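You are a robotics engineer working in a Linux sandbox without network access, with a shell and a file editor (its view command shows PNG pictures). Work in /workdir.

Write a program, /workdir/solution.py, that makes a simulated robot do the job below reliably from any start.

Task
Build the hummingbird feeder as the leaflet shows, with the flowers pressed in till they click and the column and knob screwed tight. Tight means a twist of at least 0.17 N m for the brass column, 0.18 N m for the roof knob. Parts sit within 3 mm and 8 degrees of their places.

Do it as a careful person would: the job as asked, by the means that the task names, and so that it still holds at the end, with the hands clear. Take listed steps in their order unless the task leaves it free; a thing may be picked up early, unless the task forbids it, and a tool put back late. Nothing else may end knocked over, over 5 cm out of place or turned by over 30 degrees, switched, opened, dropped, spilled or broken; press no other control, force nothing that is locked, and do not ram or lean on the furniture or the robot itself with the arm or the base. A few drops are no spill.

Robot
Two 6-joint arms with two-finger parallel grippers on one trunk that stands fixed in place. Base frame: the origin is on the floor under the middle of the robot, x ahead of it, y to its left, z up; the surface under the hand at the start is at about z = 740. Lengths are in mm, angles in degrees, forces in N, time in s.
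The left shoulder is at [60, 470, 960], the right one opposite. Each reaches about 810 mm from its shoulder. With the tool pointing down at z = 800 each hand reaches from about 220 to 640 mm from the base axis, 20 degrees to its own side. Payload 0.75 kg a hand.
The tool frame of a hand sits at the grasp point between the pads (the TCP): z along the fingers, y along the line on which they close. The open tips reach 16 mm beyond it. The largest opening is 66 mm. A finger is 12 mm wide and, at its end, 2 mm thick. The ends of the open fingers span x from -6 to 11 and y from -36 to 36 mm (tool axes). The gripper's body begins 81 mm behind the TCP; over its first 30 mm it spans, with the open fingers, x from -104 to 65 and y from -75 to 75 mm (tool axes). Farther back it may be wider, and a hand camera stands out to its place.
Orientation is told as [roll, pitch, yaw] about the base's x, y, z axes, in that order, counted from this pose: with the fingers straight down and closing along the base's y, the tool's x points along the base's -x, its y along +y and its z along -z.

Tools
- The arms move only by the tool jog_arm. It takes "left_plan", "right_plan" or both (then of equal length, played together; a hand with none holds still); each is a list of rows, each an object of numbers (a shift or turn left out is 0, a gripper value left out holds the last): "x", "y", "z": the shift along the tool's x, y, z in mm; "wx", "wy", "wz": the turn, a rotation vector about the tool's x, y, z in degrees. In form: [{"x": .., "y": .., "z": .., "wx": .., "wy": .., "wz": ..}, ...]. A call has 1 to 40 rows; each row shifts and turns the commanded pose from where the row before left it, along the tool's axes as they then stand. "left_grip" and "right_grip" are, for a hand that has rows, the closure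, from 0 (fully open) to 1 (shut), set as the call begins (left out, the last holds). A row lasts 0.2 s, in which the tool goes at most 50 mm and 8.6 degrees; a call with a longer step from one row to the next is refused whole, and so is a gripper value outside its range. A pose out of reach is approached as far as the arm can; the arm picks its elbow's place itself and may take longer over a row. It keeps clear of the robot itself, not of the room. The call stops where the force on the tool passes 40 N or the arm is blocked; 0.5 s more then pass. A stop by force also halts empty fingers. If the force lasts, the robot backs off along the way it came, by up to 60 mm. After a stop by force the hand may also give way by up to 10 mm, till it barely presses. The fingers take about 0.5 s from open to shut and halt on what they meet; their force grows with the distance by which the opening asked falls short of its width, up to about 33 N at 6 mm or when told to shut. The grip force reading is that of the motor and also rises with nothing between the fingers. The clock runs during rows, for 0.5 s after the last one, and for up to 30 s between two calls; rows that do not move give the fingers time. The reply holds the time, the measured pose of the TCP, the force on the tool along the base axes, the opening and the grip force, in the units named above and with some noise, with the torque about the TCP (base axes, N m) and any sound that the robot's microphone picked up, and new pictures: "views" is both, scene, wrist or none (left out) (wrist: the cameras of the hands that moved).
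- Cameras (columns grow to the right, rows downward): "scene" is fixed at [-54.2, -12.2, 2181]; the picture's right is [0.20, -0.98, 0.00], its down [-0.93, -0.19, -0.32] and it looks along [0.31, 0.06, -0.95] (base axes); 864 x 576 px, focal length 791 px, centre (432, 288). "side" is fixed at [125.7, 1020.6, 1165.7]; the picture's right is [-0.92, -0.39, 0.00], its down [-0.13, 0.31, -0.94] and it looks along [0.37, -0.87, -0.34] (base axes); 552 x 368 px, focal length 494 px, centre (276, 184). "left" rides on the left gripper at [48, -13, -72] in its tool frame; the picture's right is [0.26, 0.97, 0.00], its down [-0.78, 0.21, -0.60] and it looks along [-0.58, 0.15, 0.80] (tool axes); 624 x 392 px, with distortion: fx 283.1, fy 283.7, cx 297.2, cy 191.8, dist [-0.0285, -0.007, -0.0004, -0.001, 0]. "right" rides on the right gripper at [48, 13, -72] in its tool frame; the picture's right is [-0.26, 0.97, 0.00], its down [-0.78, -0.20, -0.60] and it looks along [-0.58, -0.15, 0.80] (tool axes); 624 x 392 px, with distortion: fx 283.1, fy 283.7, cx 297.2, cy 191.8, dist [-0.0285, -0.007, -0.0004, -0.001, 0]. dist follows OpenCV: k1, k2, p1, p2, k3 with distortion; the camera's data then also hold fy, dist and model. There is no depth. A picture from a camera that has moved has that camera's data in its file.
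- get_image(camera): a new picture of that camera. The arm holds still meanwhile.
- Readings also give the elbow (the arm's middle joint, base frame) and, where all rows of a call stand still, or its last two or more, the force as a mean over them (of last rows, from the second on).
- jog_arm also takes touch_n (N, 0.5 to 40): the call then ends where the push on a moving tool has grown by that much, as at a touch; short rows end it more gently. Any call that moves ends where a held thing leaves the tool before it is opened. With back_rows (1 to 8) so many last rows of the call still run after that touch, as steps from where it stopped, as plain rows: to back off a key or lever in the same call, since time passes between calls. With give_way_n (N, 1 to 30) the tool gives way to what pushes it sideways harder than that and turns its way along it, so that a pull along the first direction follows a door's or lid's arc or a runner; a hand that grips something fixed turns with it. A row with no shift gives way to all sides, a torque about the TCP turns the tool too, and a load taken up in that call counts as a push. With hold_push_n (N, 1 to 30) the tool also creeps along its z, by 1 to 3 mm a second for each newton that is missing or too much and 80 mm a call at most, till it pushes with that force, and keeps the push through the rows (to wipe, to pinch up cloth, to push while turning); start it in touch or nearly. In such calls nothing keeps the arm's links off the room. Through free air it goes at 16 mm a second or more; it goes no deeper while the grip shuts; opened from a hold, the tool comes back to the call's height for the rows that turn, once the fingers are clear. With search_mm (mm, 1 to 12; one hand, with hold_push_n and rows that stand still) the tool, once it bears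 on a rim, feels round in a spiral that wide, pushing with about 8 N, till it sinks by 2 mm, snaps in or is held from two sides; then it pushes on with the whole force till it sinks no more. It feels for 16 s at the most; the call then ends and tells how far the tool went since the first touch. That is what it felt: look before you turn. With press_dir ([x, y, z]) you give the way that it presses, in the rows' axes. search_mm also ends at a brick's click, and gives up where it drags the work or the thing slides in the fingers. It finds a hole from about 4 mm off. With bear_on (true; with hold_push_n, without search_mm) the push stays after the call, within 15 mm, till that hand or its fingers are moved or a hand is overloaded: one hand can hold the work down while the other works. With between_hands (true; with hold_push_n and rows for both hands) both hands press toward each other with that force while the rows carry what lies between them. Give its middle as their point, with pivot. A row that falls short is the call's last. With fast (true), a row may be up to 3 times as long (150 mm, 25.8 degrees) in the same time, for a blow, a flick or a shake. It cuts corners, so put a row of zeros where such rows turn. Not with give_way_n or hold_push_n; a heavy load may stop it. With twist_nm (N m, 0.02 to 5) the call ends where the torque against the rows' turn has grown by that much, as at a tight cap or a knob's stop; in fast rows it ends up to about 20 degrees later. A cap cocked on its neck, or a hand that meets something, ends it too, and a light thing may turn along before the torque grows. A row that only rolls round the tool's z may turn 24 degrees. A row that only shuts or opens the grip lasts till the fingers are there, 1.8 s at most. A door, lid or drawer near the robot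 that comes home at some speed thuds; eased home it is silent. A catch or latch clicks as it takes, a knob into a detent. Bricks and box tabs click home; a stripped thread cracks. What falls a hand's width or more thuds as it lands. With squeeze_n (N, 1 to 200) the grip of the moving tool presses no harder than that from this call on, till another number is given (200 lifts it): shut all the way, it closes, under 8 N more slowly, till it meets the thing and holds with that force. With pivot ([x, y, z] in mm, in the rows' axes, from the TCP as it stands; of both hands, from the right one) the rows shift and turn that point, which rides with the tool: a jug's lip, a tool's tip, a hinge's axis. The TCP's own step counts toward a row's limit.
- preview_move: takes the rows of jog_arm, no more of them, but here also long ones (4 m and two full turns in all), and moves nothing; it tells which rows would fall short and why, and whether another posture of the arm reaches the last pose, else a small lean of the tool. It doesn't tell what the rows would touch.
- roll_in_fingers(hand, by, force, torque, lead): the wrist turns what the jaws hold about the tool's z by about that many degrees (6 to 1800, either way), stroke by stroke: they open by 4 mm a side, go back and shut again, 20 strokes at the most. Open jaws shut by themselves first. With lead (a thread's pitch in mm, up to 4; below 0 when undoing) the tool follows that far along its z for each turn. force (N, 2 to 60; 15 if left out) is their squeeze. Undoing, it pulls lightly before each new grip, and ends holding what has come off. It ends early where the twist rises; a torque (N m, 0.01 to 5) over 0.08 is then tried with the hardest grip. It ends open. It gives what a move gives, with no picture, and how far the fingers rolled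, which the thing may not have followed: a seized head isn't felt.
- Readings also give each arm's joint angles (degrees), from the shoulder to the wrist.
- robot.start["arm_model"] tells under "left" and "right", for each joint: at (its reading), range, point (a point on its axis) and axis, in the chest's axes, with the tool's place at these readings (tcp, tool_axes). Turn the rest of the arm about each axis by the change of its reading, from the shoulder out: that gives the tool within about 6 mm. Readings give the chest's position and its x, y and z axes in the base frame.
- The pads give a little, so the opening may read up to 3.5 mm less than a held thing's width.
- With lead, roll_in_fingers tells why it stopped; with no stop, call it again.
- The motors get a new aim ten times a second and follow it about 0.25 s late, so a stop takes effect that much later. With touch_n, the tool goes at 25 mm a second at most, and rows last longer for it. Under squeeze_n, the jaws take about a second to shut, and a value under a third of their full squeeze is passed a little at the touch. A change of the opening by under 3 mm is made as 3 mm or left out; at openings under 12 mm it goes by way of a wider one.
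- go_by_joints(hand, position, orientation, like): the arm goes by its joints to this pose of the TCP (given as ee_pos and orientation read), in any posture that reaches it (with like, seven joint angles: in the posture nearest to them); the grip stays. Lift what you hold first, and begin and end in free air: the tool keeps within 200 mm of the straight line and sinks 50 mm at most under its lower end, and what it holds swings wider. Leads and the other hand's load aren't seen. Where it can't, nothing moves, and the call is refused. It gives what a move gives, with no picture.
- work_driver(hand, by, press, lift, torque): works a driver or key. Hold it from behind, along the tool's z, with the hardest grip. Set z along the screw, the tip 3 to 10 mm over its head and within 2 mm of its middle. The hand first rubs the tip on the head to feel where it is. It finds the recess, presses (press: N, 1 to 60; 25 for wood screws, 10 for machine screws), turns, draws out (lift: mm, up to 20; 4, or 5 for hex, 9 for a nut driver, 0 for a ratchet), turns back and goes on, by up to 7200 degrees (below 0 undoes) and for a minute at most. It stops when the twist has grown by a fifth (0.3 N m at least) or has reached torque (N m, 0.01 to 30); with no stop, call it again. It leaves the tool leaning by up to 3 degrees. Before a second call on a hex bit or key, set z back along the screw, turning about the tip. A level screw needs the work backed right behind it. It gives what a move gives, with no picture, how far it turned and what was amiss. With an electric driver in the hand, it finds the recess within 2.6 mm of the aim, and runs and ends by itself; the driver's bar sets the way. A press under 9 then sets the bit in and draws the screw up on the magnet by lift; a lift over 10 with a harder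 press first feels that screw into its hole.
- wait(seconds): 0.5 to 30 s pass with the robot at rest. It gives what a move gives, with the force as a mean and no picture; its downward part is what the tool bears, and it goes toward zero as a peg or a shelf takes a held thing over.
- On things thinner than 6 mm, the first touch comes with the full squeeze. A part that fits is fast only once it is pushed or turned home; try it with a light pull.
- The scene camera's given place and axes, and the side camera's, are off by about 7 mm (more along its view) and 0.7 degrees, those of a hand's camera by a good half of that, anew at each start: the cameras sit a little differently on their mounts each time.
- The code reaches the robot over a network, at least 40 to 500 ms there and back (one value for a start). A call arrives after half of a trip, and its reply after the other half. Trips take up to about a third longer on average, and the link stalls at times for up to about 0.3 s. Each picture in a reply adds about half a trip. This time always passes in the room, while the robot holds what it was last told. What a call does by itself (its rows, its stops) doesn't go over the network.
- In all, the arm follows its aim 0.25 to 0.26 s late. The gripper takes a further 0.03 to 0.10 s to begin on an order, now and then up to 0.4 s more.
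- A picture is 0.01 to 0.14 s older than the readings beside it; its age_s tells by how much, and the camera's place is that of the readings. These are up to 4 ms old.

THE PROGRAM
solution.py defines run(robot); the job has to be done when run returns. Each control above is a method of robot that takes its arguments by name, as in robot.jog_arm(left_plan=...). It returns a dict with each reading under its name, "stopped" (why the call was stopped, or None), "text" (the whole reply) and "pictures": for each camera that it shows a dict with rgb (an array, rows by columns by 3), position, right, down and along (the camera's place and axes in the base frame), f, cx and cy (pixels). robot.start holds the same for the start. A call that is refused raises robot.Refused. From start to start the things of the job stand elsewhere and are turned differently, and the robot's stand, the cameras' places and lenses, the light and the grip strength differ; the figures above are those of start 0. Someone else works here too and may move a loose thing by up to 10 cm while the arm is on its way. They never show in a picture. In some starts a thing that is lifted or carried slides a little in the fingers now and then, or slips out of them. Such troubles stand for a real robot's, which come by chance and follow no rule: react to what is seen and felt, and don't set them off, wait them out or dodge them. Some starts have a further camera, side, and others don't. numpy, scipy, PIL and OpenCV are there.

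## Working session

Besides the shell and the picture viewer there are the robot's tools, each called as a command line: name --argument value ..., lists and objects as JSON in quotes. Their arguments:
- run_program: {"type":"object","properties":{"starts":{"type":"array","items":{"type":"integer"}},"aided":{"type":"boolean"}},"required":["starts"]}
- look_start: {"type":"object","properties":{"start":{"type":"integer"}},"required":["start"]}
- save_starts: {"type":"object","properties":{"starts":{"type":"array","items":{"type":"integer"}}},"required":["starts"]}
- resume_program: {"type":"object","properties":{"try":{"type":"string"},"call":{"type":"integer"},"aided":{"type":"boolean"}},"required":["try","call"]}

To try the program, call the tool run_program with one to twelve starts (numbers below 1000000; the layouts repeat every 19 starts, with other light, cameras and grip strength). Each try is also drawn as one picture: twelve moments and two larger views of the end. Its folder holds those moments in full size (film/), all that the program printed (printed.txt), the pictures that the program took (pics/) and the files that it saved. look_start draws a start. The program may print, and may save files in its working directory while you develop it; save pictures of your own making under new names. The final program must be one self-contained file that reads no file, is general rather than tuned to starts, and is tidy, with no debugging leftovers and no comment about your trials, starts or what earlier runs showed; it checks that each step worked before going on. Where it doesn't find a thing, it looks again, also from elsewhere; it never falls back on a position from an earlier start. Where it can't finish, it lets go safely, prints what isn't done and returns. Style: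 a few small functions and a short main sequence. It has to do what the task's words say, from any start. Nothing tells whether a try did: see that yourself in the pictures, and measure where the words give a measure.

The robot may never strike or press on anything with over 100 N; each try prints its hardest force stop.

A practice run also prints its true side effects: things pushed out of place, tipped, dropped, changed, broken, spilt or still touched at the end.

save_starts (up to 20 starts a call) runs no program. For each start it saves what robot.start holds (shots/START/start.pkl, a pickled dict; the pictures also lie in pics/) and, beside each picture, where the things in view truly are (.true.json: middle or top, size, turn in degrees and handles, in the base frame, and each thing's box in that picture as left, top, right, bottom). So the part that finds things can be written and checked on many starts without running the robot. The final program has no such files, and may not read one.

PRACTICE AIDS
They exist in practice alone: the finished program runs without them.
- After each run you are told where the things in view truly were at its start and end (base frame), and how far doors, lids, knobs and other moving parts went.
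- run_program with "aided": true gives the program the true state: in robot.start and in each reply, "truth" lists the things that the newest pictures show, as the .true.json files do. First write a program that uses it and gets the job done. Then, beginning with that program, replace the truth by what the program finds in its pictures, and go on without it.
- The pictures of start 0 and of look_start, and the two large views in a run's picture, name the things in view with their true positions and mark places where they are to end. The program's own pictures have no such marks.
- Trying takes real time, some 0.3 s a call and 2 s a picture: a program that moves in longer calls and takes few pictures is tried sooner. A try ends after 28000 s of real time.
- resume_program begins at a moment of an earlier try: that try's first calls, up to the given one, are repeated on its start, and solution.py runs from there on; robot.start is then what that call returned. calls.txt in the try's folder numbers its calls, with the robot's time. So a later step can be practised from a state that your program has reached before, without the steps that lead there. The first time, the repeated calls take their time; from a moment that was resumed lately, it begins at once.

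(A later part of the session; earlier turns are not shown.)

```bash
cd /workdir; cat src/a_geometry.py src/b_vision.py
```

```text
"""Builds the hummingbird feeder with two arms. Lengths are in mm, angles in degrees, poses are 4 x 4 matrices."""
import copy
import itertools

import cv2
import numpy as np
from numpy.linalg import inv, norm
from scipy.sparse import coo_matrix
from scipy.sparse.csgraph import connected_components
from scipy.spatial import ConvexHull, cKDTree
from scipy.spatial.transform import Rotation

TABLE = 740.0
UP = np.array([0, 0, 1.0])
HERE = np.eye(4)
DOWN = np.diag([-1.0, 1, -1, 1])


class Trouble(Exception):
    """A step did not work."""


# ---------------------------------------------------------------- poses

def pose(shift=(0, 0, 0), turn=(0, 0, 0)):
    """The pose made of a shift and a rotation vector or matrix."""
    T = np.eye(4)
    T[:3, :3] = Rotation.from_rotvec(turn, degrees=True).as_matrix() if np.ndim(turn) == 1 else turn
    T[:3, 3] = shift
    return T


def spin(axis, angle):
    """The turn about the x, y or z axis."""
    i, j = {'x': (1, 2), 'y': (2, 0), 'z': (0, 1)}[axis]
    T = np.eye(4)
    T[i, i] = T[j, j] = np.cos(np.radians(angle))
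    T[j, i] = np.sin(np.radians(angle))
    T[i, j] = -T[j, i]
    return T


def lift(height):
    return pose(UP * height)


def twist(T):
    """The shift and the rotation vector of a pose, as six numbers."""
    return np.r_[T[:3, 3], Rotation.from_matrix(T[:3, :3]).as_rotvec(degrees=True)]


def untwist(x):
    return pose(x[:3], x[3:])


def apply(T, points):
    return np.asarray(points) @ T[:3, :3].T + T[:3, 3]


def unit(v):
    return v / (norm(v, axis=-1, keepdims=True) + 1e-12)


def wrap(angle, period=360):
    return (angle + period / 2) % period - period / 2


def bearing(v):
    return np.degrees(np.arctan2(v[1], v[0]))


def lean(T):
    """The angle between a pose's z axis and the vertical."""
    return np.degrees(np.arccos(np.clip(T[2, 2], -1, 1)))


def between(A, B, step=10.0):
    """Poses along the straight way from A to B."""
    x = twist(inv(A) @ B)
    n = int(max(norm(x[:3]) / step, norm(x[3:]) / 4)) + 1
    return [A @ untwist(x * k / n) for k in range(1, n + 1)]


# ---------------------------------------------------------------- shapes

def ring(radius, z, n, at=(0, 0)):
    a = (np.arange(n) + .5) * 2 * np.pi / n
    return np.c_[at[0] + radius * np.cos(a), at[1] + radius * np.sin(a), np.full(n, float(z))]


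def line(a, b, n):
    """Points of a straight edge, each with its direction."""
    return np.c_[a + np.outer((np.arange(n) + .5) / n, b - a), np.tile(unit(b - a), (n, 1))]


class Lump:
    """A convex body, perhaps with a hole, that hides what lies behind it."""

    def __init__(self, corners, hole=None):
        planes = ConvexHull(corners).equations
        self.planes = planes[np.unique(planes.round(4), axis=0, return_index=True)[1]]
        self.hole = hole
        self.fixed = np.zeros((0, 6))

    def edges(self, eye):
        return self.fixed

    def span(self, points, rays, grow):
        """How far along each ray it enters and leaves the body."""
        room = grow - (points @ self.planes[:, :3].T + self.planes[:, 3])
        rate = rays @ self.planes[:, :3].T
        t = room / np.where(np.abs(rate) < 1e-9, 1e-9, rate)
        return np.where(rate <= -1e-9, t, -1e9).max(1), np.where(rate > -1e-9, t, 1e9).min(1)


class Solid(Lump):
    """An upright cone or prism. `show` names the edges to look for: bottom rim, top rim, walls."""

    def __init__(self, r0, z0, r1, z1, show='btw', sides=0, at=(0, 0), hole=None):
        self.ends, self.at, self.contour = ((r0, z0), (r1, z1)), np.array(at, float), 'w' in show and not sides
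        corner = 1 / np.cos(np.pi / sides) if sides else 1
        low, high = (ring(r * corner, z, sides or 24, at) for r, z in self.ends)
        super().__init__(np.r_[low, high], hole)
        edges = [self.fixed] + ([hole.fixed] if hole else [])
        for rim, corners, (r, z) in zip('bt', (low, high), self.ends):
            if rim in show and sides:
                edges += [line(a, b, 2 + int(norm(a - b) / 6)) for a, b in zip(corners, np.roll(corners, 1, 0))]
            elif rim in show:
                n = 10 + int(r * .7)
                edges.append(np.c_[ring(r, z, n, at), np.cross(UP, ring(1, 0, n))])
        if 'w' in show and sides:
            edges += [line(a, b, 2 + int(norm(a - b) / 7)) for a, b in zip(low, high)]
        self.fixed = np.concatenate(edges)

    def edges(self, eye):
        (r0, z0), (r1, z1) = self.ends
        away = eye[:2] - self.at
        cos = (r0 + (r1 - r0) * (eye[2] - z0) / (z1 - z0)) / norm(away)
        if not self.contour or abs(cos) >= 1:
            return self.fixed
        sides = [np.array([np.cos(a), np.sin(a)]) for a in np.radians(bearing(away)) + np.arccos(cos) * np.array([-1, 1])]
        return np.concatenate([self.fixed] + [line(np.r_[self.at + r0 * u, z0], np.r_[self.at + r1 * u, z1], 6) for u in sides])


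def hidden(solids, points, eye, grow=-.2):
    """Which points the solids hide from the eye."""
    far = norm(eye - points, axis=1)
    rays = (eye - points) / far[:, None]
    out = np.zeros(len(points), bool)
    for solid in solids:
        enter, leave = solid.span(points, rays, grow)
        enter, leave = np.maximum(enter, .3), np.minimum(leave, far)
        hit = enter < leave
        if solid.hole:
            first, last = solid.hole.span(points, rays, .3 - min(grow, 0))
            hit &= (enter < first) | (leave > last)
        out |= hit
    return out


FINGER = [[(8, 0, 16), (8, 2, 16), (-1, 0, 16), (-1, 2, 16), (19.5, 5.5, -40), (19.5, 26.5, -40), (-29, 7.6, -62), (-29, 30, -62)],
          [(x, y, z) for x, z in ((20, -40), (27, -44), (31, -51), (31, -58), (22, -80), (-20, -80), (-20, -60)) for y in (6.5, 36)]]
FINGER_EDGES = [((8.46, 2.74, 14), (16.35, 19.67, -25), 14), ((7.5, 0, 15.8), (0, -.1, 15.4), 4), ((-2.54, .17, 12), (-23.08, 5.91, -45), 14)]


def both_fingers(points, width):
    return [(np.array(points) + [0, width / 2, 0]) * [1, side, 1] for side in (-1, 1)]
from a_geometry import *  # BUILD


# ---------------------------------------------------------------- pictures

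def camera_pose(picture):
    axes = np.array([picture['right'], picture['down'], picture['along']]).T
    return pose(picture['position'], Rotation.from_matrix(axes).as_matrix())


class View:
    """A picture of a hand's camera, freed of distortion, with the joint readings that go with it."""

    def __init__(self, arm, picture):
        self.focal, self.middle = np.array([picture['f'], picture['fy']]), np.array([picture['cx'], picture['cy']])
        self.size = np.array(picture['rgb'].shape[1::-1])
        K = np.r_[np.c_[np.diag(self.focal), self.middle], [UP]]
        maps = cv2.initUndistortRectifyMap(K, np.array(picture['dist'], float), None, K, self.size.tolist(), cv2.CV_32F)
        self.rgb = cv2.remap(picture['rgb'], *maps, cv2.INTER_CUBIC, borderMode=cv2.BORDER_REPLICATE)
        self.tone = cv2.GaussianBlur(np.sqrt(self.rgb.astype(np.float32) * 255), (0, 0), .6)
        self.arm, self.q = arm, backward(arm.shoulder, camera_pose(picture) @ inv(arm.stated_mount), arm.q)
        self.fingers = [Lump(c) for piece in FINGER for c in both_fingers(piece, arm.width)]
        self.others = []
        self.locate()

    def locate(self):
        self.tool = self.arm.tool(self.q)
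        self.camera = self.tool @ self.arm.mount()
        self.eye = self.camera[:3, 3]

    def project(self, points):
        p = (points - self.eye) @ self.camera[:3, :3]
        return p[..., :2] / np.maximum(p[..., 2:], 1) * self.focal + self.middle

    def rays(self, pixels):
        """Directions in the camera's own axes."""
        return unit(np.c_[(pixels - self.middle) / self.focal, np.ones(len(pixels))])

    def sees(self, points, blockers=()):
        pixels = self.project(points)
        free = ((pixels > 4) & (pixels < self.size - 5)).all(1)
        for solids, T in [(self.fingers, self.tool), *self.others, *blockers]:
            free[free] = ~hidden(solids, apply(inv(T), points[free]), apply(inv(T), self.eye), grow=1.)
        return free

    def outline(self, solids, T, blockers=()):
        """The visible edge points of a shape at a pose, with their pixels and their normals in the picture."""
        eye = apply(inv(T), self.eye)
        edges = np.concatenate([solid.edges(eye) for solid in solids])
        edges = edges[~hidden(solids, edges[:, :3], eye)]
        edges = edges[self.sees(apply(T, edges[:, :3]), blockers)]
        return (edges[:, :3], *self.normals(edges, T))

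    def normals(self, edges, T):
        pixels = self.project(apply(T, edges[:, :3]))
        along = unit(self.project(apply(T, edges[:, :3] + .1 * edges[:, 3:])) - pixels)
        return pixels, np.c_[-along[:, 1], along[:, 0]]

    def slopes(self, pixels, normals, reach):
        """Steps along each normal, and how fast the picture changes at each of them."""
        steps = np.arange(-np.ceil(reach) - 1, np.ceil(reach) + 1.01, .5)
        grid = pixels[:, None] + steps[:, None] * normals[:, None]
        profile = sum(sample(self.tone, grid + k * normals[:, None, ::-1] * [1, -1]) for k in (-1, 0, 1)) / 3
        return steps[1:-1], norm(profile[:, 2:] - profile[:, :-2], axis=2)

    def nearest_edges(self, pixels, normals, sigma):
        """How far along each normal the likeliest edge of the picture lies, and a weight from 0 to 1."""
        steps, slope = self.slopes(pixels, normals, 2.5 * sigma)
        a, b, c = slope[:, :-2], slope[:, 1:-1], slope[:, 2:]
        peak = (b >= a) & (b > c)
        offset = steps[1:-1] + .25 * (a - c) / np.minimum(a - 2 * b + c, -1e-6) * peak
        weight = peak * b ** 2 / (b ** 2 + 36) * np.exp(-.5 * (offset / sigma) ** 2)
        best = np.arange(len(pixels)), weight.argmax(1)
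        return offset[best], weight[best]

    def rates(self, points, pixels, normals, T, nudges):
        """How far each edge point moves along its normal when the shape's pose is nudged."""
        return np.array([((self.project(apply(T @ untwist(.01 * x), points)) - pixels) * normals).sum(1) / .01 for x in nudges]).T


def sample(image, pixels):
    return cv2.remap(image, pixels.astype(np.float32), None, cv2.INTER_LINEAR, borderMode=cv2.BORDER_REPLICATE)


def slide(solids, guess, shots, reach, blockers=()):
    """Tries every level shift of a shape within reach; returns the pose that meets the most edges, and its score."""
    shifts = np.array(list(itertools.product(np.linspace(-reach, reach, 21), repeat=2)))
    score, count = np.zeros(len(shifts)), 5
    for view, carrier in shots:
        points, pixels, normals = view.outline(solids, carrier @ guess, blockers)
        if len(points):
            level = np.c_[guess[:2, :3], np.zeros((2, 3))]
            moves = view.rates(points, pixels, normals, carrier @ guess, level) @ shifts.T
            steps, slope = view.slopes(pixels, normals, min(60, np.abs(moves).max()))
            index = np.clip(np.rint(2 * (moves - steps[0])).astype(int), 0, len(steps) - 1)
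            score += np.take_along_axis(slope / (slope + 10), index, 1).sum(0)
            count += len(points)
    return pose([*shifts[score.argmax()], 0]) @ guess, score.max() / count


def align(solids, guess, shots, spread, sigmas, blockers=()):
    """Moves a shape until its edges lie on those of the pictures; returns its pose and the share of edges that match.

    A shot is a view and the pose of what carries the shape in it. `spread` tells how far off the guess may be.
    """
    x, spread = np.zeros(6), np.array(spread, float)
    for sigma in sigmas:
        T, rows = guess @ untwist(x), [np.zeros((0, 8))]
        for view, carrier in shots:
            points, pixels, normals = view.outline(solids, carrier @ T, blockers)
            if len(points):
                rates = view.rates(points, pixels, normals, carrier @ T, np.eye(6))
                rows.append(np.column_stack([rates, *view.nearest_edges(pixels, normals, sigma)]))
        rows = np.concatenate(rows)
        rates, offset, weight = rows[:, :6], rows[:, 6], rows[:, 7]
        weighted = rates.T * weight / sigma ** 2
        step = np.linalg.solve(weighted @ rates + np.diag(spread ** -2), weighted @ offset - x / spread ** 2)
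        x = twist(untwist(x) @ untwist(step))
    return guess @ untwist(x), weight.sum() / (len(weight) + 5)


# ---------------------------------------------------------------- calibration

ERROR_SPREAD = np.array([1.2, .4, .4, 3.5, 2, 3] + [3, 3, 3, .35, .35, .35] + [3, 3, 3])


def features(view):
    """Directions and descriptors of a picture's distinct spots."""
    keys, marks = cv2.SIFT_create(contrastThreshold=.02).detectAndCompute(cv2.cvtColor(view.rgb, cv2.COLOR_RGB2GRAY), None)
    rays, mount = view.rays(np.array([key.pt for key in keys]) - .25), view.arm.mount()
    free = ~hidden(view.fingers, apply(mount, 300 * rays), mount[:3, 3], grow=4)
    return rays[free], np.sqrt(marks / marks.sum(1, keepdims=True))[free]


def matches(a, b):
    likeness = a @ b.T
    best, (second, first) = likeness.argmax(1), np.partition(likeness, -2, axis=1)[:, -2:].T
    good = np.flatnonzero((likeness.argmax(0)[best] == np.arange(len(a))) & (1 - first < .6 * (1 - second)))
    return np.c_[good, best[good]]


def descend(residuals, x, spread, scales):
    """Robust least squares, with x drawn toward zero as its spread tells."""
    for scale in scales:
        r = residuals(x)
        rates = np.array([residuals(x + .01 * e) - r for e in np.eye(len(x))]) / .01
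        weighted = rates / (scale ** 2 + r ** 2)
        x = x - np.linalg.solve(weighted @ rates.T + np.diag(spread ** -2), weighted @ r + x / spread ** 2)
    return x


def finger_misfit(views):
    """Finds the open fingers, which all views of one hand share; returns their misfit as a function of the mount's errors."""
    still = copy.copy(views[0])
    still.tone = np.median([view.tone for view in views], 0)
    edges = np.concatenate([line(*ends, n) for a, b, n in FINGER_EDGES for ends in both_fingers([a, b], 66)])

    def seen(errors):
        still.camera = still.arm.stated_mount @ untwist(errors)
        still.eye = still.camera[:3, 3]
        return still.normals(edges, HERE)

    def settle(errors):
        for sigma in (4, 3, 2, 1.5, 1, 1, 1):
            pixels, normals = seen(errors)
            offset, weight = still.nearest_edges(pixels, normals, sigma)
            misfit = lambda e: (((seen(e)[0] - pixels) * normals).sum(1) - offset) * np.sqrt(weight)
            errors = descend(misfit, errors, ERROR_SPREAD[6:12], [sigma])
        return weight.sum(), misfit

    starts = itertools.product((-6, -2, 2, 6), (-6, -2, 2, 6), (-3, 3), [0], [0], [0])
    return max((settle(np.array(start, float)) for start in starts), key=lambda found: found[0])[1]


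def calibrate(arms, views):
    """Finds the errors of the joint readings, camera mounts and shoulders from spots that several pictures share."""
    rays, marks = zip(*map(features, views))
    first = np.cumsum([0] + [len(r) for r in rays])
    rays, owner = np.concatenate(rays), np.repeat(np.arange(len(views)), np.diff(first))
    pairs = (matches(marks[i], marks[j]) + first[[i, j]] for i, j in itertools.combinations(range(len(views)), 2))
    pairs = np.concatenate([p for p in pairs if len(p) >= 15])
    misfits = [finger_misfit([view for view in views if view.arm is arm]) for arm in arms]

    def sight(x):
        for arm, errors in zip(arms, x.reshape(2, -1)):
            arm.errors = errors
        cameras = np.array([view.arm.tool(view.q) @ view.arm.mount() for view in views])[owner]
        return cameras[:, :3, 3], np.einsum('nij,nj->ni', cameras[:, :3, :3], rays)

    def pair_gaps(x):
        eyes, lines = sight(x)
        a, b = (np.cross(eyes[pairs[:, 1]] - eyes[pairs[:, 0]], lines[k]) for k in pairs.T)
        return views[0].focal[0] * (a * lines[pairs[:, 1]]).sum(1) / np.sqrt((a * a + b * b).sum(1))

    def track_gaps(x):
        eyes, lines = (a[used] for a in sight(x))
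        across = np.eye(3) - lines[:, :, None] * lines[:, None]
        spots = np.linalg.solve((gather @ across.reshape(-1, 9)).reshape(-1, 3, 3) + 1e-9 * np.eye(3),
                                (gather @ np.einsum('nij,nj->ni', across, eyes))[..., None])[..., 0]
        return views[0].focal[0] * np.cross(unit(spots[track] - eyes), lines).ravel()

    def with_fingers(gaps):
        return lambda x: np.concatenate([gaps(x)] + [misfit(e[6:12]) for misfit, e in zip(misfits, x.reshape(2, -1))])

    spread = np.tile(ERROR_SPREAD, 2)
    x = descend(with_fingers(pair_gaps), np.zeros(30), spread, np.repeat([30, 20, 12, 8, 5, 3, 2, 1], 2))
    good = pairs[np.abs(pair_gaps(x)) < 1]
    label = connected_components(coo_matrix((np.ones(len(good)), good.T), (len(rays),) * 2), directed=False)[1]
    used = np.flatnonzero(np.bincount(label)[label] >= 3)
    track = np.unique(label[used], return_inverse=True)[1]
    gather = coo_matrix((np.ones(len(used)), (track, np.arange(len(used))))).tocsr()
    gaps = track_gaps(descend(with_fingers(track_gaps), x, spread, [.5] * 5))
    for view in views:
        view.locate()
    print('calibration', len(pairs), len(good), len(used), np.median(np.abs(gaps)).round(3), *(np.r_[a.errors].round(2) for a in arms), sep='\n  ')  # DEV
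    return len(good) > .25 * len(pairs) and np.median(np.abs(gaps)) < .3


# ---------------------------------------------------------------- the arms' geometry

ELBOW, FOREARM, HAND = np.array([59.55, 0, 300]), 300.0, 199.8
STRETCH = norm(ELBOW) + FOREARM
LOWEST, HIGHEST = np.array([-170, -100, 5, -170, -100, -170]), np.array([170, 67, 173, 170, 121, 170])


def forward(shoulder, q):
    elbow = pose(shoulder, HERE[:3, :3]) @ spin('z', q[0]) @ spin('y', q[1]) @ pose(ELBOW, HERE[:3, :3])
    T = elbow @ spin('y', q[2])
    T[:3, 3] += FOREARM * T[:3, 2]
    T = T @ spin('z', q[3]) @ spin('y', q[4]) @ spin('z', q[5])
    T[:3, 3] += HAND * T[:3, 2]
    return T


def backward(shoulder, T, near):
    """The joint angles for a pose of the tool, with the wrist turned the way that is nearest to `near`."""
    wrist = T[:3, 3] - HAND * T[:3, 2] - shoulder
    far, upper, rake = norm(wrist), norm(ELBOW), np.arctan2(ELBOW[0], ELBOW[2])
    raised = np.arccos(min(1, (upper ** 2 + far ** 2 - FOREARM ** 2) / (2 * upper * far)))
    bent = np.arccos(min(1, (far ** 2 - upper ** 2 - FOREARM ** 2) / (2 * upper * FOREARM)))
    q = np.r_[bearing(wrist), np.degrees([np.arccos(wrist[2] / far) - raised - rake, bent + rake])]
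    M = (spin('z', q[0]) @ spin('y', q[1] + q[2])).T @ T
    q = np.r_[q, bearing(M[:, 2]), lean(M), bearing(M[2, :2] * [-1, 1])]
    flipped = wrap(q * [1, 1, 1, 1, -1, 1] + [0, 0, 0, 180, 0, 180])
    return min(q, flipped, key=lambda option: np.abs(option - near)[3:5].sum())
```

```bash
cd /workdir; cat src/c_arm.py src/d_parts.py src/e_paths.py src/f_job.py src/g_steps.py
```

```text
from b_vision import *  # BUILD


# ---------------------------------------------------------------- moving an arm

FRICTION = np.array([.22, 1.1, .3, .25, .3, .25])  # how far each joint trails its command
FINE = np.array([.04, .06, .06, .15, .1, .3])  # joint errors too small to chase
OPEN = 66.0


def box(xs, ys, zs):
    axes = [np.linspace(low, high, 2 + int((high - low) / 22)) for low, high in (xs, ys, zs)]
    return np.array(list(itertools.product(*axes)))


BODY = np.concatenate([box((-30, 34), (-75, 75), (-130, -81)), box((-104, -30), (-25, 25), (-160, -100)),
                       box((34, 68), (-22, 22), (-100, -70)), box((-30, 30), (-35, 35), (-230, -130))])
FINGER_POINTS = np.concatenate([line(np.array(FINGER[0][k], float), np.array(FINGER[0][k + 4], float), 8)[:, :3] for k in range(4)]
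                               + [line(np.array([3.5, 2, 16]), np.array([-5, 28, -50]), 8)[:, :3], *FINGER])


class Arm:
    """One arm: where it truly is, and commands that allow for its joints' friction."""

    def __init__(self, robot, side):
        self.robot, self.side, self.other = robot, side, None
        self.shoulder = np.array([60, 470 if side == 'left' else -470, 960.])
        self.errors = np.zeros(15)  # of the six joints, the camera's mount and the shoulder's place
        self.q = self.aim = np.array([0, 0, 90, 0, 90, 0.])
        self.slack = np.zeros(6)
        self.read(robot.start)
        self.forget_aim()
        self.stated_mount = inv(forward(self.shoulder, self.q)) @ camera_pose(robot.start['pictures'][side])
        self.load = self.hold = None  # the part in the hand and its pose in the tool's frame

    def tool(self, q=None):
        return forward(self.shoulder + self.errors[12:], (self.q if q is None else q) + self.errors[:6])

    def mount(self):
        return self.stated_mount @ untwist(self.errors[6:12])

    def solve(self, T, near=None):
        return backward(self.shoulder + self.errors[12:], T, self.q if near is None else near) - self.errors[:6]

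    def reach_left(self, T):
        return STRETCH - norm(T[:3, 3] - HAND * T[:3, 2] - self.shoulder - self.errors[12:])

    def read(self, reply):
        turn = Rotation.from_euler('xyz', reply[self.side + '_orientation'], degrees=True).as_matrix()
        q = backward(self.shoulder, pose(reply[self.side + '_ee_pos'], turn) @ DOWN, self.q)
        self.slack, self.q = np.clip(self.slack - (q - self.q), -FRICTION, FRICTION), q
        self.width, self.reply = reply[self.side + '_width'], reply

    def call(self, control, **options):
        reply = getattr(self.robot, control)(**options)
        if self.side + '_ee_pos' in reply:
            self.read(reply)
            self.other.read(reply)
        return reply

    def forget_aim(self):
        """To be called when the robot has set the command to where the hand is."""
        self.aim, self.slack = self.q, np.zeros(6)

    def rows_to(self, aim):
        """The rows that take the command to these joint angles."""
        A, B = forward(self.shoulder, self.aim), forward(self.shoulder, aim)
        x = twist(inv(A) @ B)
        n = 1 + int(max(norm(x[:3]) / 45, norm(x[3:]) / 8))
        stops = [untwist(x * k / n) for k in range(n + 1)]
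        self.aim, self.slack = aim, self.slack + aim - self.aim
        return [dict(zip(('x', 'y', 'z', 'wx', 'wy', 'wz'), twist(inv(C) @ D).tolist())) for C, D in zip(stops, stops[1:])]

    def rows(self, goals, gain=1.0):
        """The rows that take the joints through these angles, each command leading its goal by the friction."""
        rows, last, lead, sag = [], self.q, self.slack, self.aim - self.q - self.slack
        for goal in goals:
            way = goal - last
            needed = .8 * FRICTION * np.tanh(way / FINE)
            lead = np.where((np.abs(way) > FINE) & (lead * np.sign(way) > np.abs(needed)), lead, needed)
            rows += self.rows_to(last + gain * way + sag + lead)
            last = goal
        return rows

    def push(self, shift=(0, 0, 0), turn=(0, 0, 0), step=10.0, **options):
        """Shifts and turns the command in the base's axes, however the hand follows."""
        A = self.tool(self.aim)
        B = pose(A[:3, 3] + shift, turn) @ pose(turn=A[:3, :3])
        return self.jog([row for T in between(A, B, step) for row in self.rows_to(self.solve(T, self.aim))], **options)

    def jog(self, rows, opening=None, **options):
        """Plays rows; returns why they were stopped, if they were."""
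        if opening is not None:
            options[self.side + '_grip'] = float(np.clip(1 - opening / OPEN, 0, 1))
        for k in range(0, len(rows), 40):
            reply = self.call('jog_arm', **{self.side + '_plan': rows[k:k + 40]}, **options)
            if reply['stopped'] or 'short' in reply['text'] or 'hold_push_n' in options:
                print('  jog:', self.side, reply['stopped'], '|', self.robot.remarks(reply))  # DEV
                self.forget_aim()
                return reply['stopped']

    def move(self, T, step=30.0, **options):
        """Goes straight to a pose of the tool."""
        goals = [self.q]
        for P in between(self.tool(), T, step):
            goals.append(self.solve(P, goals[-1]))
        return self.jog(self.rows(goals[1:]), **options)

    def miss(self, T):
        """The shift and the turn, in the base's axes, by which the tool is off a pose."""
        now = self.tool()
        return np.r_[now[:3, 3] - T[:3, 3], twist(now @ inv(T))[3:]]

    def settle(self, T, across=1.0, height=2.0, tries=8):
        """Corrects until the tool is this near to a pose."""
        for _ in range(tries):
            miss = self.miss(T)
            if norm(miss[:2]) < across and abs(miss[2]) < height and norm(miss[3:]) < across + .3:
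                return True
            self.jog(self.rows([self.solve(T)], gain=.75))
        return False

    def grip(self, opening, **options):
        self.jog([{}], opening=opening, **options)

    def look(self):
        view = View(self, self.call('get_image', camera=self.side)['pictures'][self.side])
        view.others = [([Lump(c) for piece in FINGER for c in both_fingers(piece, self.other.width)] + [Lump(BODY)], self.other.tool())]
        return view

    def hand_points(self, width=None):
        return np.concatenate([BODY, *both_fingers(FINGER_POINTS, self.width if width is None else width)])

    def points(self, q, width=None):
        """Points all over the hand, its load and the forearm, in the base frame."""
        T = self.tool(q)
        elbow = self.shoulder + apply(spin('z', q[0]) @ spin('y', q[1]), ELBOW)
        points = [apply(T, self.hand_points(width)), line(elbow, apply(T, -HAND * UP), 8)[:, :3]]
        return np.concatenate(points + ([apply(T @ self.hold, self.load.kind.skin)] if self.load else []))
from c_arm import *  # BUILD


# ---------------------------------------------------------------- the parts

class Kind:
    """The shape of a part, with its origin in the middle of its underside, and where and how wide it is gripped."""

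    def __init__(self, name, solids, sides, grip, width):
        self.name, self.solids, self.sides, self.grip, self.width = name, solids, sides, grip, width
        self.height = max(solid.ends[1][1] for solid in solids)
        self.radius = max(norm(solid.at) + r for solid in solids for r, z in solid.ends)
        self.skin = np.concatenate([ring(r, z, 4 + int(r * .8), solid.at) for solid in solids
                                    for r, z in np.linspace(*solid.ends, 2 + int(norm(np.subtract(*solid.ends)) / 10))])


def hub(bottom, top):
    return Solid(13, bottom, 13, top, 'tw', 4, hole=Solid(6.5, -1, 6.5, top, 't', 4))


def cup(radius, height):
    return Solid(radius, 0, radius, height, 'bt', hole=Solid(radius - 3.5, 4, radius - 3.5, height, 't'))


PORTS = [(43, 0), (0, 43), (-43, 0), (0, -43)]
POST, STUD = 151, 169
FOOT = Kind('foot', [Solid(60, 0, 60, 10, 'bt'), Solid(6, 10, 6, POST, 'tw', 4), Solid(3.6, POST, 3.6, STUD, 'tw')], 4, 135, 12)
MOAT = Kind('ant moat', [cup(40, 20), hub(4, 34)], 4, 28, 26)
SPACER = Kind('spacer', [Solid(15, 0, 15, 34, hole=Solid(8.8, -1, 8.8, 34, 't'))], 0, 26, 30)
PERCH = Kind('perch ring', [Solid(78, 2.5, 78, 3, 't', hole=Solid(72, -1, 72, 3, 't')), hub(0, 20)], 4, 16, 26)
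BASIN = Kind('basin', [cup(61, 28), hub(4, 28)], 4, 22, 26)
COVER = Kind('cover', [Solid(63, 0, 63, 5, 'bt'), hub(5, 20)] + [Solid(4.5, 2, 4.5, 5, 't', at=at) for at in PORTS], 4, 16, 26)
ROOF = Kind('roof', [Solid(67.7, 0, 67.7, 3, 'bt'), Solid(67.7, 3, 13, 21, ''), Solid(13, 21, 13, 34, hole=Solid(4.5, 0, 4.5, 34, 't'))], 0, 31, 26)
FLOWER = Kind('flower', [Solid(3.5, 0, 3.5, 12, 'bw'), Solid(7.6, 12, 7.6, 22, 'bw')]
              + [Solid(5.2, 22.4, 5.2, 24.6, 'bt', at=at) for at in apply(spin('z', 30), ring(8.7, 0, 6))[:, :2]], 6, 24, 28)
COLUMN = Kind('column', [Solid(11, 0, 11, 55, sides=6), Solid(3.6, 55, 3.6, 84, 'tw')], 6, 27, 23)
KNOB = Kind('knob', [Solid(8.8, 0, 8.8, 6, 'bw'), Solid(13.2, 6, 13.2, 17, sides=8), Solid(13.2, 17, 1.9, 30, 't', 8)], 8, 14, 27)


class Part:
    def __init__(self, kind, T):
        self.kind, self.pose = kind, T

    def shape(self):
        return self.kind.solids, self.pose

    def points(self):
        return apply(self.pose, self.kind.skin)
from d_parts import *  # BUILD


# ---------------------------------------------------------------- finding a way

USUAL = np.array([0, 0, 90, 0, 60, 0])
CRUISE = 800.0  # what stands on the table is lower than this, but for the feeder and the leaflets


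def heading(arm, point, tilt=0.0, swing=0.0, roll=0.0):
    """The tool at a point: tilted from straight down to point away from the shoulder, swung sideways, rolled about itself."""
    point = np.array(point, float)
    return pose(point) @ spin('z', bearing(point - arm.shoulder) + swing) @ spin('y', -tilt) @ DOWN @ spin('z', roll + swing)


def facing(arm, point, distance, *angles):
    """The pose from which the hand's camera sees a point well."""
    return heading(arm, point, *angles) @ pose([.3 * distance, 0, -distance])


def strain(arm, T):
    """How awkward a pose is for an arm: 0 if it is easy, infinite if it is out of reach."""
    spare = arm.reach_left(T)
    if spare < 7:
        return np.inf
    q = arm.solve(T, USUAL)
    if (q < LOWEST).any() or (q > HIGHEST).any() or abs(q[4]) < 10:
        return np.inf
    return max(0, 25 - spare) + max(0, 25 - abs(q[4])) + max(0, abs(q[5]) - 60) / 10 + max(0, abs(q[3]) - 45) / 10


class Room:
    """What a moving hand has to keep away from."""

    def __init__(self, arm, things, wall, floor):
        self.arm, self.wall, self.floor = arm, wall, floor
        self.things = cKDTree(np.concatenate([np.zeros((1, 3))] + [thing.points() for thing in things if thing not in (arm.load, arm.other.load)]))
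        self.partner = cKDTree(arm.other.points(arm.other.q))

    def gaps(self, points):
        """The room left to the things, the other arm, the floor of this move, the leaflets and the robot's stand."""
        x, z = points[:, 0], points[:, 2]
        return np.array([min(60, self.things.query(points, distance_upper_bound=60)[0].min()),
                         min(90, self.partner.query(points, distance_upper_bound=90)[0].min()) - 25,
                         (z - self.floor).min(), (self.wall + .25 * (z - TABLE) - x).min(), np.maximum(x - 200, z - 880).min()])

    def raised(self, T, height, pull):
        """A pose at this height over T, drawn toward the shoulder as far as the reach demands and by `pull` more."""
        T = lift(max(0, height - T[2, 3])) @ T
        wrist = T[:3, 3] - HAND * T[:3, 2] - self.arm.shoulder
        excess = norm(wrist[:2]) - np.sqrt((STRETCH - 15) ** 2 - wrist[2] ** 2)
        return pose(-unit(wrist * [1, 1, 0]) * (max(0, excess) + pull)) @ T

    def way(self, goal):
        """Joint angles that lead from where the arm is to a pose."""
        arm, start, found = self.arm, self.arm.tool(), []
        end = arm.solve(goal, USUAL)
        enough = np.minimum(25, np.minimum(self.gaps(arm.points(arm.q)), self.gaps(arm.points(end))) - 2)
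        for pulls, height in itertools.product(((0, 0), (0, 80), (80, 0), (90, 90), (180, 180)), (0, 880, 940, 1000, 1060, 1120)):
            over = [self.raised(T, height, pull) for T, pull in zip((start, goal), pulls)]
            stops = [arm.q, arm.solve(over[0]), arm.solve(over[1], end), end]
            path = [q for a, b in zip(stops, stops[1:]) for q in np.linspace(a, b, 2 + int(np.abs((b - a) * [1, 1, 1, .5, .5, .4]).max() / 3))[1:]]
            found.append(((self.gaps(np.concatenate([arm.points(q) for q in path])) - enough).min(), path))
            if found[-1][0] >= 0:
                break
        spare, path = max(found, key=lambda option: option[0])
        if spare < -10:
            raise Trouble(f'no free way for the {arm.side} hand')
        return path
from e_paths import *  # BUILD

SURVEY = [((400, -30), 20, 0, 0), ((490, 70), 27, 28, 55), ((340, 110), 20, -90, -60), ((400, 200), 18, 75, 100), ((520, 260), 27, -22, -30),
          ((350, 330), -10, 0, -100), ((450, 400), 24, -65, 40), ((500, 500), 21, 45, -45), ((360, 500), -8, 0, 10)]


class Job:
    def __init__(self, robot):
        self.robot = robot
        self.arms = left, right = Arm(robot, 'left'), Arm(robot, 'right')
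        left.other, right.other = right, left
        self.parts, self.wall, self.floor = [], 590.0, 915.0

    def room(self, arm):
        return Room(arm, self.parts, self.wall, self.floor)

    def travel(self, arm, T):
        stopped = arm.jog(arm.rows(self.room(arm).way(T)))
        if stopped:
            raise Trouble(f'the {arm.side} hand was stopped on its way: {stopped}')

    def park(self, arm):
        self.travel(arm, heading(arm, (330, .9 * arm.shoulder[1], 1020)))

    def survey_poses(self, arm):
        s = np.sign(arm.shoulder[1])
        return [facing(arm, (x, s * y, TABLE), 270, tilt, s * swing, s * roll) for (x, y), tilt, swing, roll in SURVEY]

    def survey(self):
        views = []
        for arm in self.arms:
            self.park(arm.other)
            for T in self.survey_poses(arm):
                self.travel(arm, T)
                views.append(arm.look())
        return views

    def part(self, kind):
        return next(part for part in self.parts if part.kind is kind)
from f_job import *  # BUILD

PAD = pose([3.5, 0, 8])  # the middle of the gripping pads, in the tool's frame


def grasp(kind, yaw, tilt):
    """A pose of the tool in a part's frame."""
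    return lift(kind.grip) @ spin('z', yaw) @ spin('y', -tilt) @ DOWN @ inv(PAD)


def turns(kind):
    return np.arange(0, 360, 360 / (kind.sides or 24))


def plan(job, part, goals, above, arms=None):
    """The easiest arm and grasp to take a part with and to bring it to one of the goals from this far above."""
    options = []
    for arm, yaw, tilt in itertools.product(arms or job.arms, turns(part.kind), range(-40, 41, 5)):
        G = grasp(part.kind, yaw, tilt)
        cost = abs(tilt) + max(strain(arm, part.pose @ G), strain(arm, lift(40) @ part.pose @ G))
        if cost < np.inf:
            options += [(cost + max(strain(arm, goal @ G), strain(arm, lift(above) @ goal @ G)), arm, G, goal) for goal in goals]
    cost, arm, G, goal = min(options, key=lambda option: option[0])
    print('  plan', part.kind.name, arm.side, round(cost), 'tilt', round(180 - lean(G)), arm.solve(part.pose @ G, USUAL).round(), arm.solve(goal @ G, USUAL).round())  # DEV
    return arm, G, goal


def pick(job, arm, part, G):
    job.travel(arm, part.pose @ G @ lift(-65))
    view = arm.look()
    before = part.pose
    part.pose, score = align(part.kind.solids, part.pose, [(view, HERE)], [3, 3, .7, .3, .3, 4], (3, 2, 1.5, 1, 1))
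    print('  seen', twist(inv(before) @ part.pose), round(score, 2))  # DEV
    T = part.pose @ G
    arm.move(T @ lift(-25), opening=part.kind.width + 9)
    arm.settle(T @ lift(-25), height=4)
    arm.move(T, step=8)
    arm.settle(T, height=1.5)
    arm.grip(0)
    print('  gripped', arm.width, arm.miss(T))  # DEV
    arm.load, arm.hold = part, inv(arm.tool()) @ part.pose
    arm.move(lift(45) @ arm.tool())


def check_hold(arm):
    view = arm.look()
    before = arm.hold
    arm.hold, score = align(arm.load.kind.solids, arm.hold, [(view, view.tool)], [2, 2, 2, 3, 3, 3], (3, 2, 1.5, 1, 1))
    print('  hold', twist(inv(before) @ arm.hold), round(score, 2), arm.width)  # DEV
    return view


def release(arm, back=60):
    part = arm.load
    part.pose = arm.tool() @ arm.hold
    arm.grip(part.kind.width + 9)
    arm.load = None


def vantage(job, arm, point, distance, tilts):
    """A pose from which this arm looks at a point, with the hand clear of everything."""
    room, options = job.room(arm), []
    for tilt, swing in itertools.product(tilts, range(-60, 61, 15)):
        T = facing(arm, point, distance, tilt, swing, -swing)
        if strain(arm, T) < np.inf:
            options.append((strain(arm, T) + abs(swing) / 10 + 2 * max(0, 30 - room.gaps(arm.points(arm.solve(T, USUAL))).min()), T))
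    return min(options, key=lambda option: option[0])[1]


def drag(arm, goal):
    """Slides the heavy foot over the table, taking about half of its weight."""
    start = arm.tool()
    for _ in range(12):
        if arm.reply[arm.side + '_wrist_force'][2] < -8 or arm.miss(start)[2] > 2:
            break
        arm.push(4 * UP)
    for _ in range(40):
        miss = -arm.miss(goal @ inv(arm.hold))
        print('   drag', miss, arm.reply[arm.side + '_wrist_force'])  # DEV
        if norm(miss[:2]) < 4 and abs(miss[5]) < 3:
            break
        share = min(.8, 25 / norm(miss[:2]), 12 / abs(miss[5]))
        arm.push([*miss[:2] * share, min(0, miss[2] + 2) / 2], miss[5] * share * UP, step=4)
    arm.slack = np.zeros(6)
    arm.push(arm.tool()[:3, 3] - arm.tool(arm.aim)[:3, 3] + 5 * UP, step=5)
```

```bash
cd /workdir; cat devkit.py gfit.py solution.py mont.py dump.py; ls runs; tail -30 runs/012_start0/calls.log
```

```text
"""dev harness: logging robot wrapper, checkpoints, overlays"""
import sys,pickle,os,time,glob
sys.path.insert(0,'/workdir/src')
import numpy as np,cv2
np.set_printoptions(precision=2,suppress=True,linewidth=220)
class Logged:
    def __init__(s,robot,n0=0):
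        s._r=robot;s.start=robot.start;s.Refused=robot.Refused;s.n=n0;s.f=open('calls.log','w');s.truth=robot.start.get('truth');s.clock=robot.start['clock']
    def remarks(s,rep):
        return ' / '.join(l for l in rep['text'].split('\n') if not l.startswith(('left_','right_','clock','chest','left joints','right joints','truth')))
    def __getattr__(s,name):
        if name.startswith('_'): raise AttributeError(name)
        def f(**kw):
            s.n+=1;rep=getattr(s._r,name)(**kw);s.clock=rep.get('clock',s.clock)
            if rep.get('truth'): s.truth=rep['truth']
            h=kw.get('hand') or kw.get('camera') or ('left' if 'left_plan' in kw else 'right')
            k={a:(len(b) if a.endswith('_plan') else b) for a,b in kw.items()}
            print(s.n,round(s.clock,1),name,k,'|',*[rep.get(h+x) for x in('_ee_pos','_orientation','_wrist_force','_moment','_width','_finger_force')],'|',rep.get('stopped'),s.remarks(rep),file=s.f,flush=True)
            return rep
        return f
def save(job,name):
    r=job.robot
    class P(pickle.Pickler):
        def persistent_id(s,o): return 'robot' if o is r else None
    for a in job.arms: a.reply={k:v for k,v in a.reply.items() if k!='pictures'}
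    P(open(f'state_{name}.pkl','wb')).dump((r.n,job));print('== checkpoint',name,'call',r.n,'t',round(r.clock))
def load(robot,path):
    class U(pickle.Unpickler):
        def persistent_load(s,k): return robot
    n,job=U(open(path,'rb')).load()
    if robot is not None: robot.n=n
    return job
def overlay(view,items,name=None,scale=2):
    from a_geometry import apply
    im=cv2.resize(view.rgb,None,fx=scale,fy=scale,interpolation=cv2.INTER_CUBIC)
    for S,T in items:
        X,U,N=view.outline(S,T,[o for o in items if o[0] is not S])
        for u in U: cv2.circle(im,tuple((((u+.5)*scale-.5)*16).astype(int)),12,(0,255,255),-1,cv2.LINE_AA,4)
    if name: cv2.imwrite(name,im[...,::-1])
    return im
TN={'feeder foot':'FOOT','ant moat':'MOAT','bamboo spacer':'SPACER','perch ring':'PERCH','nectar basin':'BASIN','feeder cover':'COVER','feeder roof':'ROOF','feeder flower':'FLOWER','brass column':'COLUMN','roof knob':'KNOB'}
def truth_parts(things):
    import d_parts as D
    out=[]
    for t in things:
        if t['name'] in TN:
            k=getattr(D,TN[t['name']]);out.append(D.Part(k,D.pose(t['centre'])@D.spin('z',t['yaw'])@D.spin('y',t['tilt'])@D.lift(-t['size'][2]/2)))
    return out
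def layout(n):
    import json
    th={}
    for f in sorted(glob.glob(f'/workdir/shots/{n%19}/pics/*.true.json')):
        for t in json.load(open(f))['things']: th[(t['name'],tuple(t['centre']))]=t
    return list(th.values())
from devkit import *
from f_job import *
import mont
def gfit(f,par,shots,T,sigmas=(3,2,1.5,1,1,.8,.8),fixed=(),common=(2,2,2,2,2,4),each=(.7,.7,.7,.3,.3,.3),out=None,size=330,cols=5):
    keys=[k for k in par if k not in fixed];par={k:v+(1e-3 if k in keys else 0) for k,v in par.items()};n=len(shots);K=len(keys)
    x=np.zeros(6+6*n);sp=np.r_[common,np.tile(each,n)]
    for it,sg in enumerate(sigmas):
        S=f(**par);dS=[f(**{**par,k:par[k]+1e-4}) for k in keys];J=[];r=[];W=[];Ts=[]
        for i,(v,B) in enumerate(shots):
            P=B@T@untwist(x[:6])@untwist(x[6+6*i:12+6*i]);eye=apply(inv(P),v.eye);Ts.append(P)
            E=np.concatenate([s.edges(eye) for s in S]);ok=~hidden(S,E[:,:3],eye)&v.sees(apply(P,E[:,:3]))
            if ok.sum()<5: continue
            U,N=v.normals(E[ok],P);off,w=v.nearest_edges(U,N,sg);j=np.zeros((ok.sum(),len(x)+K))
            j[:,:6]=j[:,6+6*i:12+6*i]=v.rates(E[ok,:3],U,N,P,np.eye(6))
            for k,S2 in enumerate(dS):
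                E2=np.concatenate([s.edges(eye) for s in S2])
                if len(E2)==len(E) and it>0: j[:,len(x)+k]=((v.project(apply(P,E2[ok,:3]))-U)*N).sum(1)/1e-4
            J.append(j);r.append(off);W.append(w/sg**2)
        J,r,W=map(np.concatenate,(J,r,W));H=J.T@(J*W[:,None])+np.diag(np.r_[sp**-2.,np.full(K,.5)])
        d=np.linalg.solve(H,J.T@(W*r)-np.r_[x/sp**2,np.zeros(K)]);x+=d[:len(x)]
        for k,e in zip(keys,d[len(x):]): par[k]+=e
    sd=np.sqrt(np.diag(np.linalg.inv(H)))[len(x):]*.4
    print('score',(W.mean()*sg**2).round(2),x[:6],' '.join(f'{k}={par[k]:.2f}({s:.2f})' for k,s in zip(keys,sd)))
    if out is not None:
        for (v,B),P in zip(shots,Ts):
            X,U,N=v.outline(S,P)
            if len(U)<5: continue
            c=(U.min(0)+U.max(0))/2;w=int((U.max(0)-U.min(0)).max()/2+6);k=size/(2*w)
            im=cv2.warpAffine(v.rgb,np.array([[k,0,size/2-k*c[0]],[0,k,size/2-k*c[1]]]),(size,size),flags=cv2.INTER_CUBIC)
            for u in U: cv2.circle(im,tuple((((u-c)*k+size/2)*16).astype(int)),18,(0,255,255),-1,cv2.LINE_AA,4)
            out.append(im)
    return T@untwist(x[:6]),par
import sys
sys.path.insert(0,'/workdir')
from devkit import *
from g_steps import *
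def run(robot):
    R=Logged(robot);job=load(R,'/workdir/runs/008_start0/state_survey.pkl');job.floor=CRUISE;job.wall=625
    job.parts=truth_parts(layout(0))
    for p,T in zip(job.parts,pickle.load(open('/workdir/v/poses0.pkl','rb'))): p.pose=T
    L,Rt=job.arms;foot=job.part(FOOT);job.park(Rt)
    z=foot.pose[2,3]
    arm,G,goal=plan(job,foot,[pose([520,12,z],[0,0,45+90*k]) for k in range(4)],10)
    T=foot.pose@G@pose([0,1.5,0]);job.travel(arm,T@lift(-40));arm.move(T,opening=25);arm.settle(T);arm.grip(0);arm.load,arm.hold=foot,inv(arm.tool())@foot.pose
    drag(arm,goal)
    release(arm);arm.move(arm.tool()@lift(-70),opening=66);foot.pose=pose([*foot.pose[:2,3],z],[0,0,bearing(foot.pose[:,0])])
    job.shots=[]
    for arm in job.arms:
        job.park(arm.other)
        for d,tilts in((45,[35]),(45,[55]),(45,[80]),(130,[40])):
            job.travel(arm,vantage(job,arm,apply(foot.pose,[0,0,155 if d<100 else 90]),d,tilts));job.shots.append((arm.look(),HERE))
    foot.pose,s=slide(FOOT.solids,foot.pose,job.shots,8)
    for sh in(job.shots[:4],job.shots[4:],job.shots):
        T,s=align(FOOT.solids,foot.pose,sh,[3,3,3,.3,.3,4],(4,3,2,1.5,1,1));print(twist(inv(goal)@T),s)
    foot.pose=T;save(job,'foot')
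import sys
from PIL import Image, ImageDraw
def mont(files,out,cols=2,scale=1.0,crop=None,rot=0):
    ims=[]
    for f in files:
        i=Image.open(f).convert('RGB') if isinstance(f,str) else Image.fromarray(f)
        if crop: i=i.crop(crop)
        if rot: i=i.rotate(rot)
        if scale!=1: i=i.resize((int(i.width*scale),int(i.height*scale)),Image.BICUBIC)
        if isinstance(f,str): ImageDraw.Draw(i).text((3,3),f.split('/')[-1],fill=(255,0,255))
        ims.append(i)
    w=max(i.width for i in ims);h=max(i.height for i in ims)
    W=Image.new('RGB',(w*cols,h*((len(ims)+cols-1)//cols)))
    for j,i in enumerate(ims): W.paste(i,((j%cols)*w,(j//cols)*h))
    W.save(out)
if __name__=='__main__':
    import argparse
    a=argparse.ArgumentParser();a.add_argument('f',nargs='+');a.add_argument('-c',type=int,default=2);a.add_argument('-s',type=float,default=1);a.add_argument('-o',default='v/m.png');a.add_argument('--crop',type=int,nargs=4);a.add_argument('-r',type=int,default=0)
    a=a.parse_args();mont(a.f,a.o,a.c,a.s,a.crop,a.r)
import json,glob,sys
for s in range(19):
    th={}
    for f in sorted(glob.glob(f'shots/{s}/pics/*.true.json')):
        for t in json.load(open(f))['things']:
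            th[(t['name'],tuple(t['centre']))]=t
    print('== start',s,[f.split('_')[-1][:-10] for f in glob.glob(f'shots/{s}/pics/*.true.json')])
    for k,t in sorted(th.items()):
        print('  ',t['name'],t['centre'],t['size'],t['yaw'],t['tilt'],t['foot_top_z'],{k:v for k,v in t.items() if k not in('name','centre','size','yaw','tilt','foot_top_z','box')} or '')
002_start2
003_start0
004_start0
004_start15
004_start3
005_start0
006_start0
007_start0
007_start3
008_start0
009_start0
010_start0
011_start0
012_start0
52 141.7 jog_arm {'left_plan': 1} | [533.1, 38.0, 890.0] [9.3, -37.6, -7.7] [-7.2, 10.0, -10.5] [-0.33, -0.33, -0.1] 11.9 32.7 | None 
53 143.4 jog_arm {'left_plan': 3} | [536.1, 36.8, 887.2] [9.9, -36.6, -18.7] [7.9, -6.8, -0.3] [0.07, -0.03, 0.54] 12.0 33.2 | None 
54 145.0 jog_arm {'left_plan': 4} | [526.4, 24.9, 884.6] [10.3, -34.8, -32.6] [12.5, -11.1, -2.2] [-0.14, -0.09, 0.15] 11.8 32.7 | None 
55 146.4 jog_arm {'left_plan': 3} | [516.1, 17.7, 880.7] [9.6, -32.7, -45.0] [10.6, -11.2, -1.1] [0.16, 0.14, 0.08] 11.8 32.8 | None 
56 147.7 jog_arm {'left_plan': 2} | [508.8, 13.5, 878.0] [8.9, -31.6, -53.4] [6.7, -11.1, -0.7] [0.17, 0.14, 0.09] 11.8 32.5 | None 
57 148.8 jog_arm {'left_plan': 1} | [508.0, 13.2, 877.7] [8.6, -31.5, -54.2] [3.4, -8.5, -3.1] [0.13, 0.07, 0.04] 11.8 32.9 | None 
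58 149.9 jog_arm {'left_plan': 1} | [507.8, 13.4, 877.6] [8.4, -31.4, -54.6] [0.8, -7.1, -4.1] [0.0, -0.08, 0.0] 11.8 32.8 | None 
59 150.9 jog_arm {'left_plan': 1} | [508.3, 14.4, 877.9] [8.1, -31.2, -54.4] [-6.8, -0.8, -6.1] [-0.28, -0.08, -0.09] 11.8 33.4 | None 
60 152.6 jog_arm {'left_plan': 4} | [508.0, 12.1, 877.2] [9.0, -32.1, -54.4] [5.5, -6.2, 2.3] [-0.04, 0.18, -0.14] 11.8 32.7 | None 
61 153.8 jog_arm {'left_plan': 1, 'left_grip': 0.6818181818181819} | [507.3, 12.6, 875.8] [9.0, -31.9, -54.4] [3.6, -4.3, -0.1] [0.07, 0.07, 0.04] 20.9 0.0 | None 
62 155.3 jog_arm {'left_plan': 3, 'left_grip': 0.0} | [479.9, 43.2, 932.9] [9.3, -31.6, -54.6] [4.0, -6.8, -1.0] [-0.09, -0.11, 0.0] 65.9 0.0 | None 
63 156.8 jog_arm {'right_plan': 3} | [337.1, -415.9, 1020.1] [0.1, -1.8, 8.3] [1.4, -0.3, 1.3] [0.0, 0.13, -0.01] 65.9 0.1 | None 
64 158.3 jog_arm {'left_plan': 3} | [484.4, 41.0, 927.4] [9.1, -32.8, -55.0] [-3.2, 2.8, 0.3] [0.08, 0.12, 0.04] 65.9 0.0 | None 
65 158.3 get_image {'camera': 'left'} | None None None None None None | None taken
66 162.8 jog_arm {'left_plan': 15} | [484.9, 50.0, 901.0] [7.8, -50.4, -88.2] [2.2, -1.8, 0.4] [0.05, -0.08, 0.07] 65.9 0.1 | None 
67 162.8 get_image {'camera': 'left'} | None None None None None None | None taken
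68 168.5 jog_arm {'left_plan': 21} | [459.3, 22.3, 887.0] [24.7, -77.2, -76.7] [0.7, -0.7, 2.1] [0.12, 0.07, -0.01] 65.9 0.1 | None 
69 168.5 get_image {'camera': 'left'} | None None None None None None | None taken
70 178.6 jog_arm {'left_plan': 40} | [153.5, 138.4, 939.6] [14.9, 55.6, 43.2] [3.3, -3.8, -2.5] [-0.02, -0.08, 0.17] 65.9 0.0 | None 
71 182.8 jog_arm {'left_plan': 40} | [184.3, 314.8, 941.0] [2.7, 41.0, -35.5] [2.8, -2.4, -1.8] [-0.12, -0.09, 0.03] 65.9 0.0 | None left hand out of reach, approached as far as the arm can: row 17 (row 17: joint 4 at its end (1 is at the shoulder); short by 20.0 mm and 7.0 degrees)
72 182.8 get_image {'camera': 'left'} | None None None None None None | None taken
73 184.7 jog_arm {'left_plan': 14} | [185.9, 316.1, 942.7] [2.4, 40.6, -35.2] [2.6, -3.2, -1.4] [0.08, 0.08, -0.02] 65.9 0.0 | None left hand out of reach, approached as far as the arm can: row 2 (row 2: joint 4 at its end (1 is at the shoulder); short by 16.0 mm and 4.0 degrees)
74 189.6 jog_arm {'right_plan': 20} | [483.0, -0.7, 932.3] [2.0, -36.6, 44.0] [-5.0, -6.3, -1.1] [0.11, -0.02, 0.0] 65.9 0.1 | None 
75 189.6 get_image {'camera': 'right'} | None None None None None None | None taken
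76 194.0 jog_arm {'right_plan': 15} | [505.7, -23.8, 909.6] [1.9, -54.3, 72.9] [-0.6, 0.2, 0.9] [0.02, 0.04, 0.01] 65.9 0.0 | None 
77 194.0 get_image {'camera': 'right'} | None None None None None None | None taken
78 199.5 jog_arm {'right_plan': 20} | [477.6, -16.9, 892.6] [15.0, -80.7, 32.0] [1.3, 1.0, 2.1] [-0.09, 0.1, 0.03] 65.9 0.0 | None 
79 199.5 get_image {'camera': 'right'} | None None None None None None | None taken
80 203.8 jog_arm {'right_plan': 14} | [411.1, -36.6, 894.2] [3.1, -39.6, 29.8] [0.3, 1.3, -2.8] [0.09, -0.06, 0.07] 65.9 0.1 | None 
81 203.8 get_image {'camera': 'right'} | None None None None None None | None taken
```

View /workdir/start0/pics/000_scene.png

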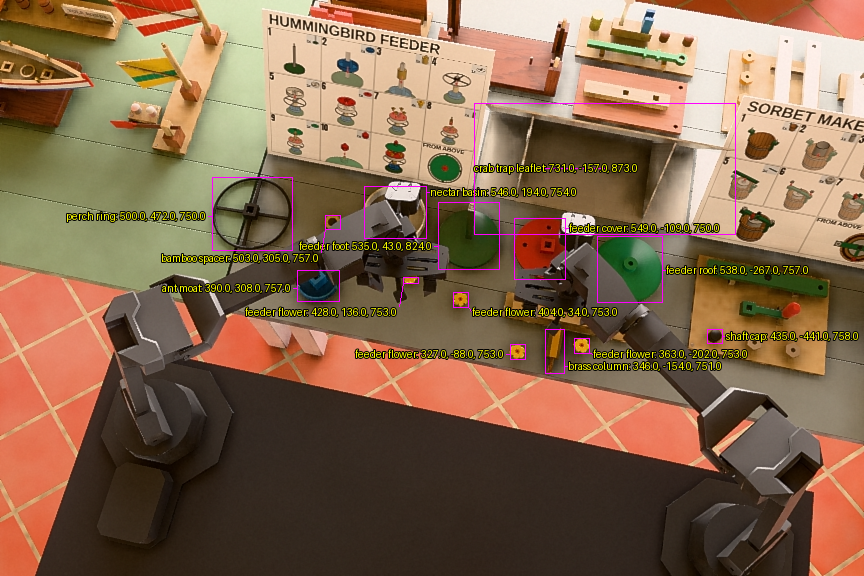

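```bash
cd /workdir; ls runs/012_start0/pics | head -40; python3 mont.py $(ls runs/012_start0/pics/*.png | tail -8) -c 3 -s 0.8 -o v/m.png
```

```text
055_right.json
055_right.png
086_left.json
086_left.png
089_left.json
089_left.png
091_left.json
091_left.png
095_left.json
095_left.png
099_right.json
099_right.png
101_right.json
101_right.png
103_right.json
103_right.png
106_right.json
106_right.png
```

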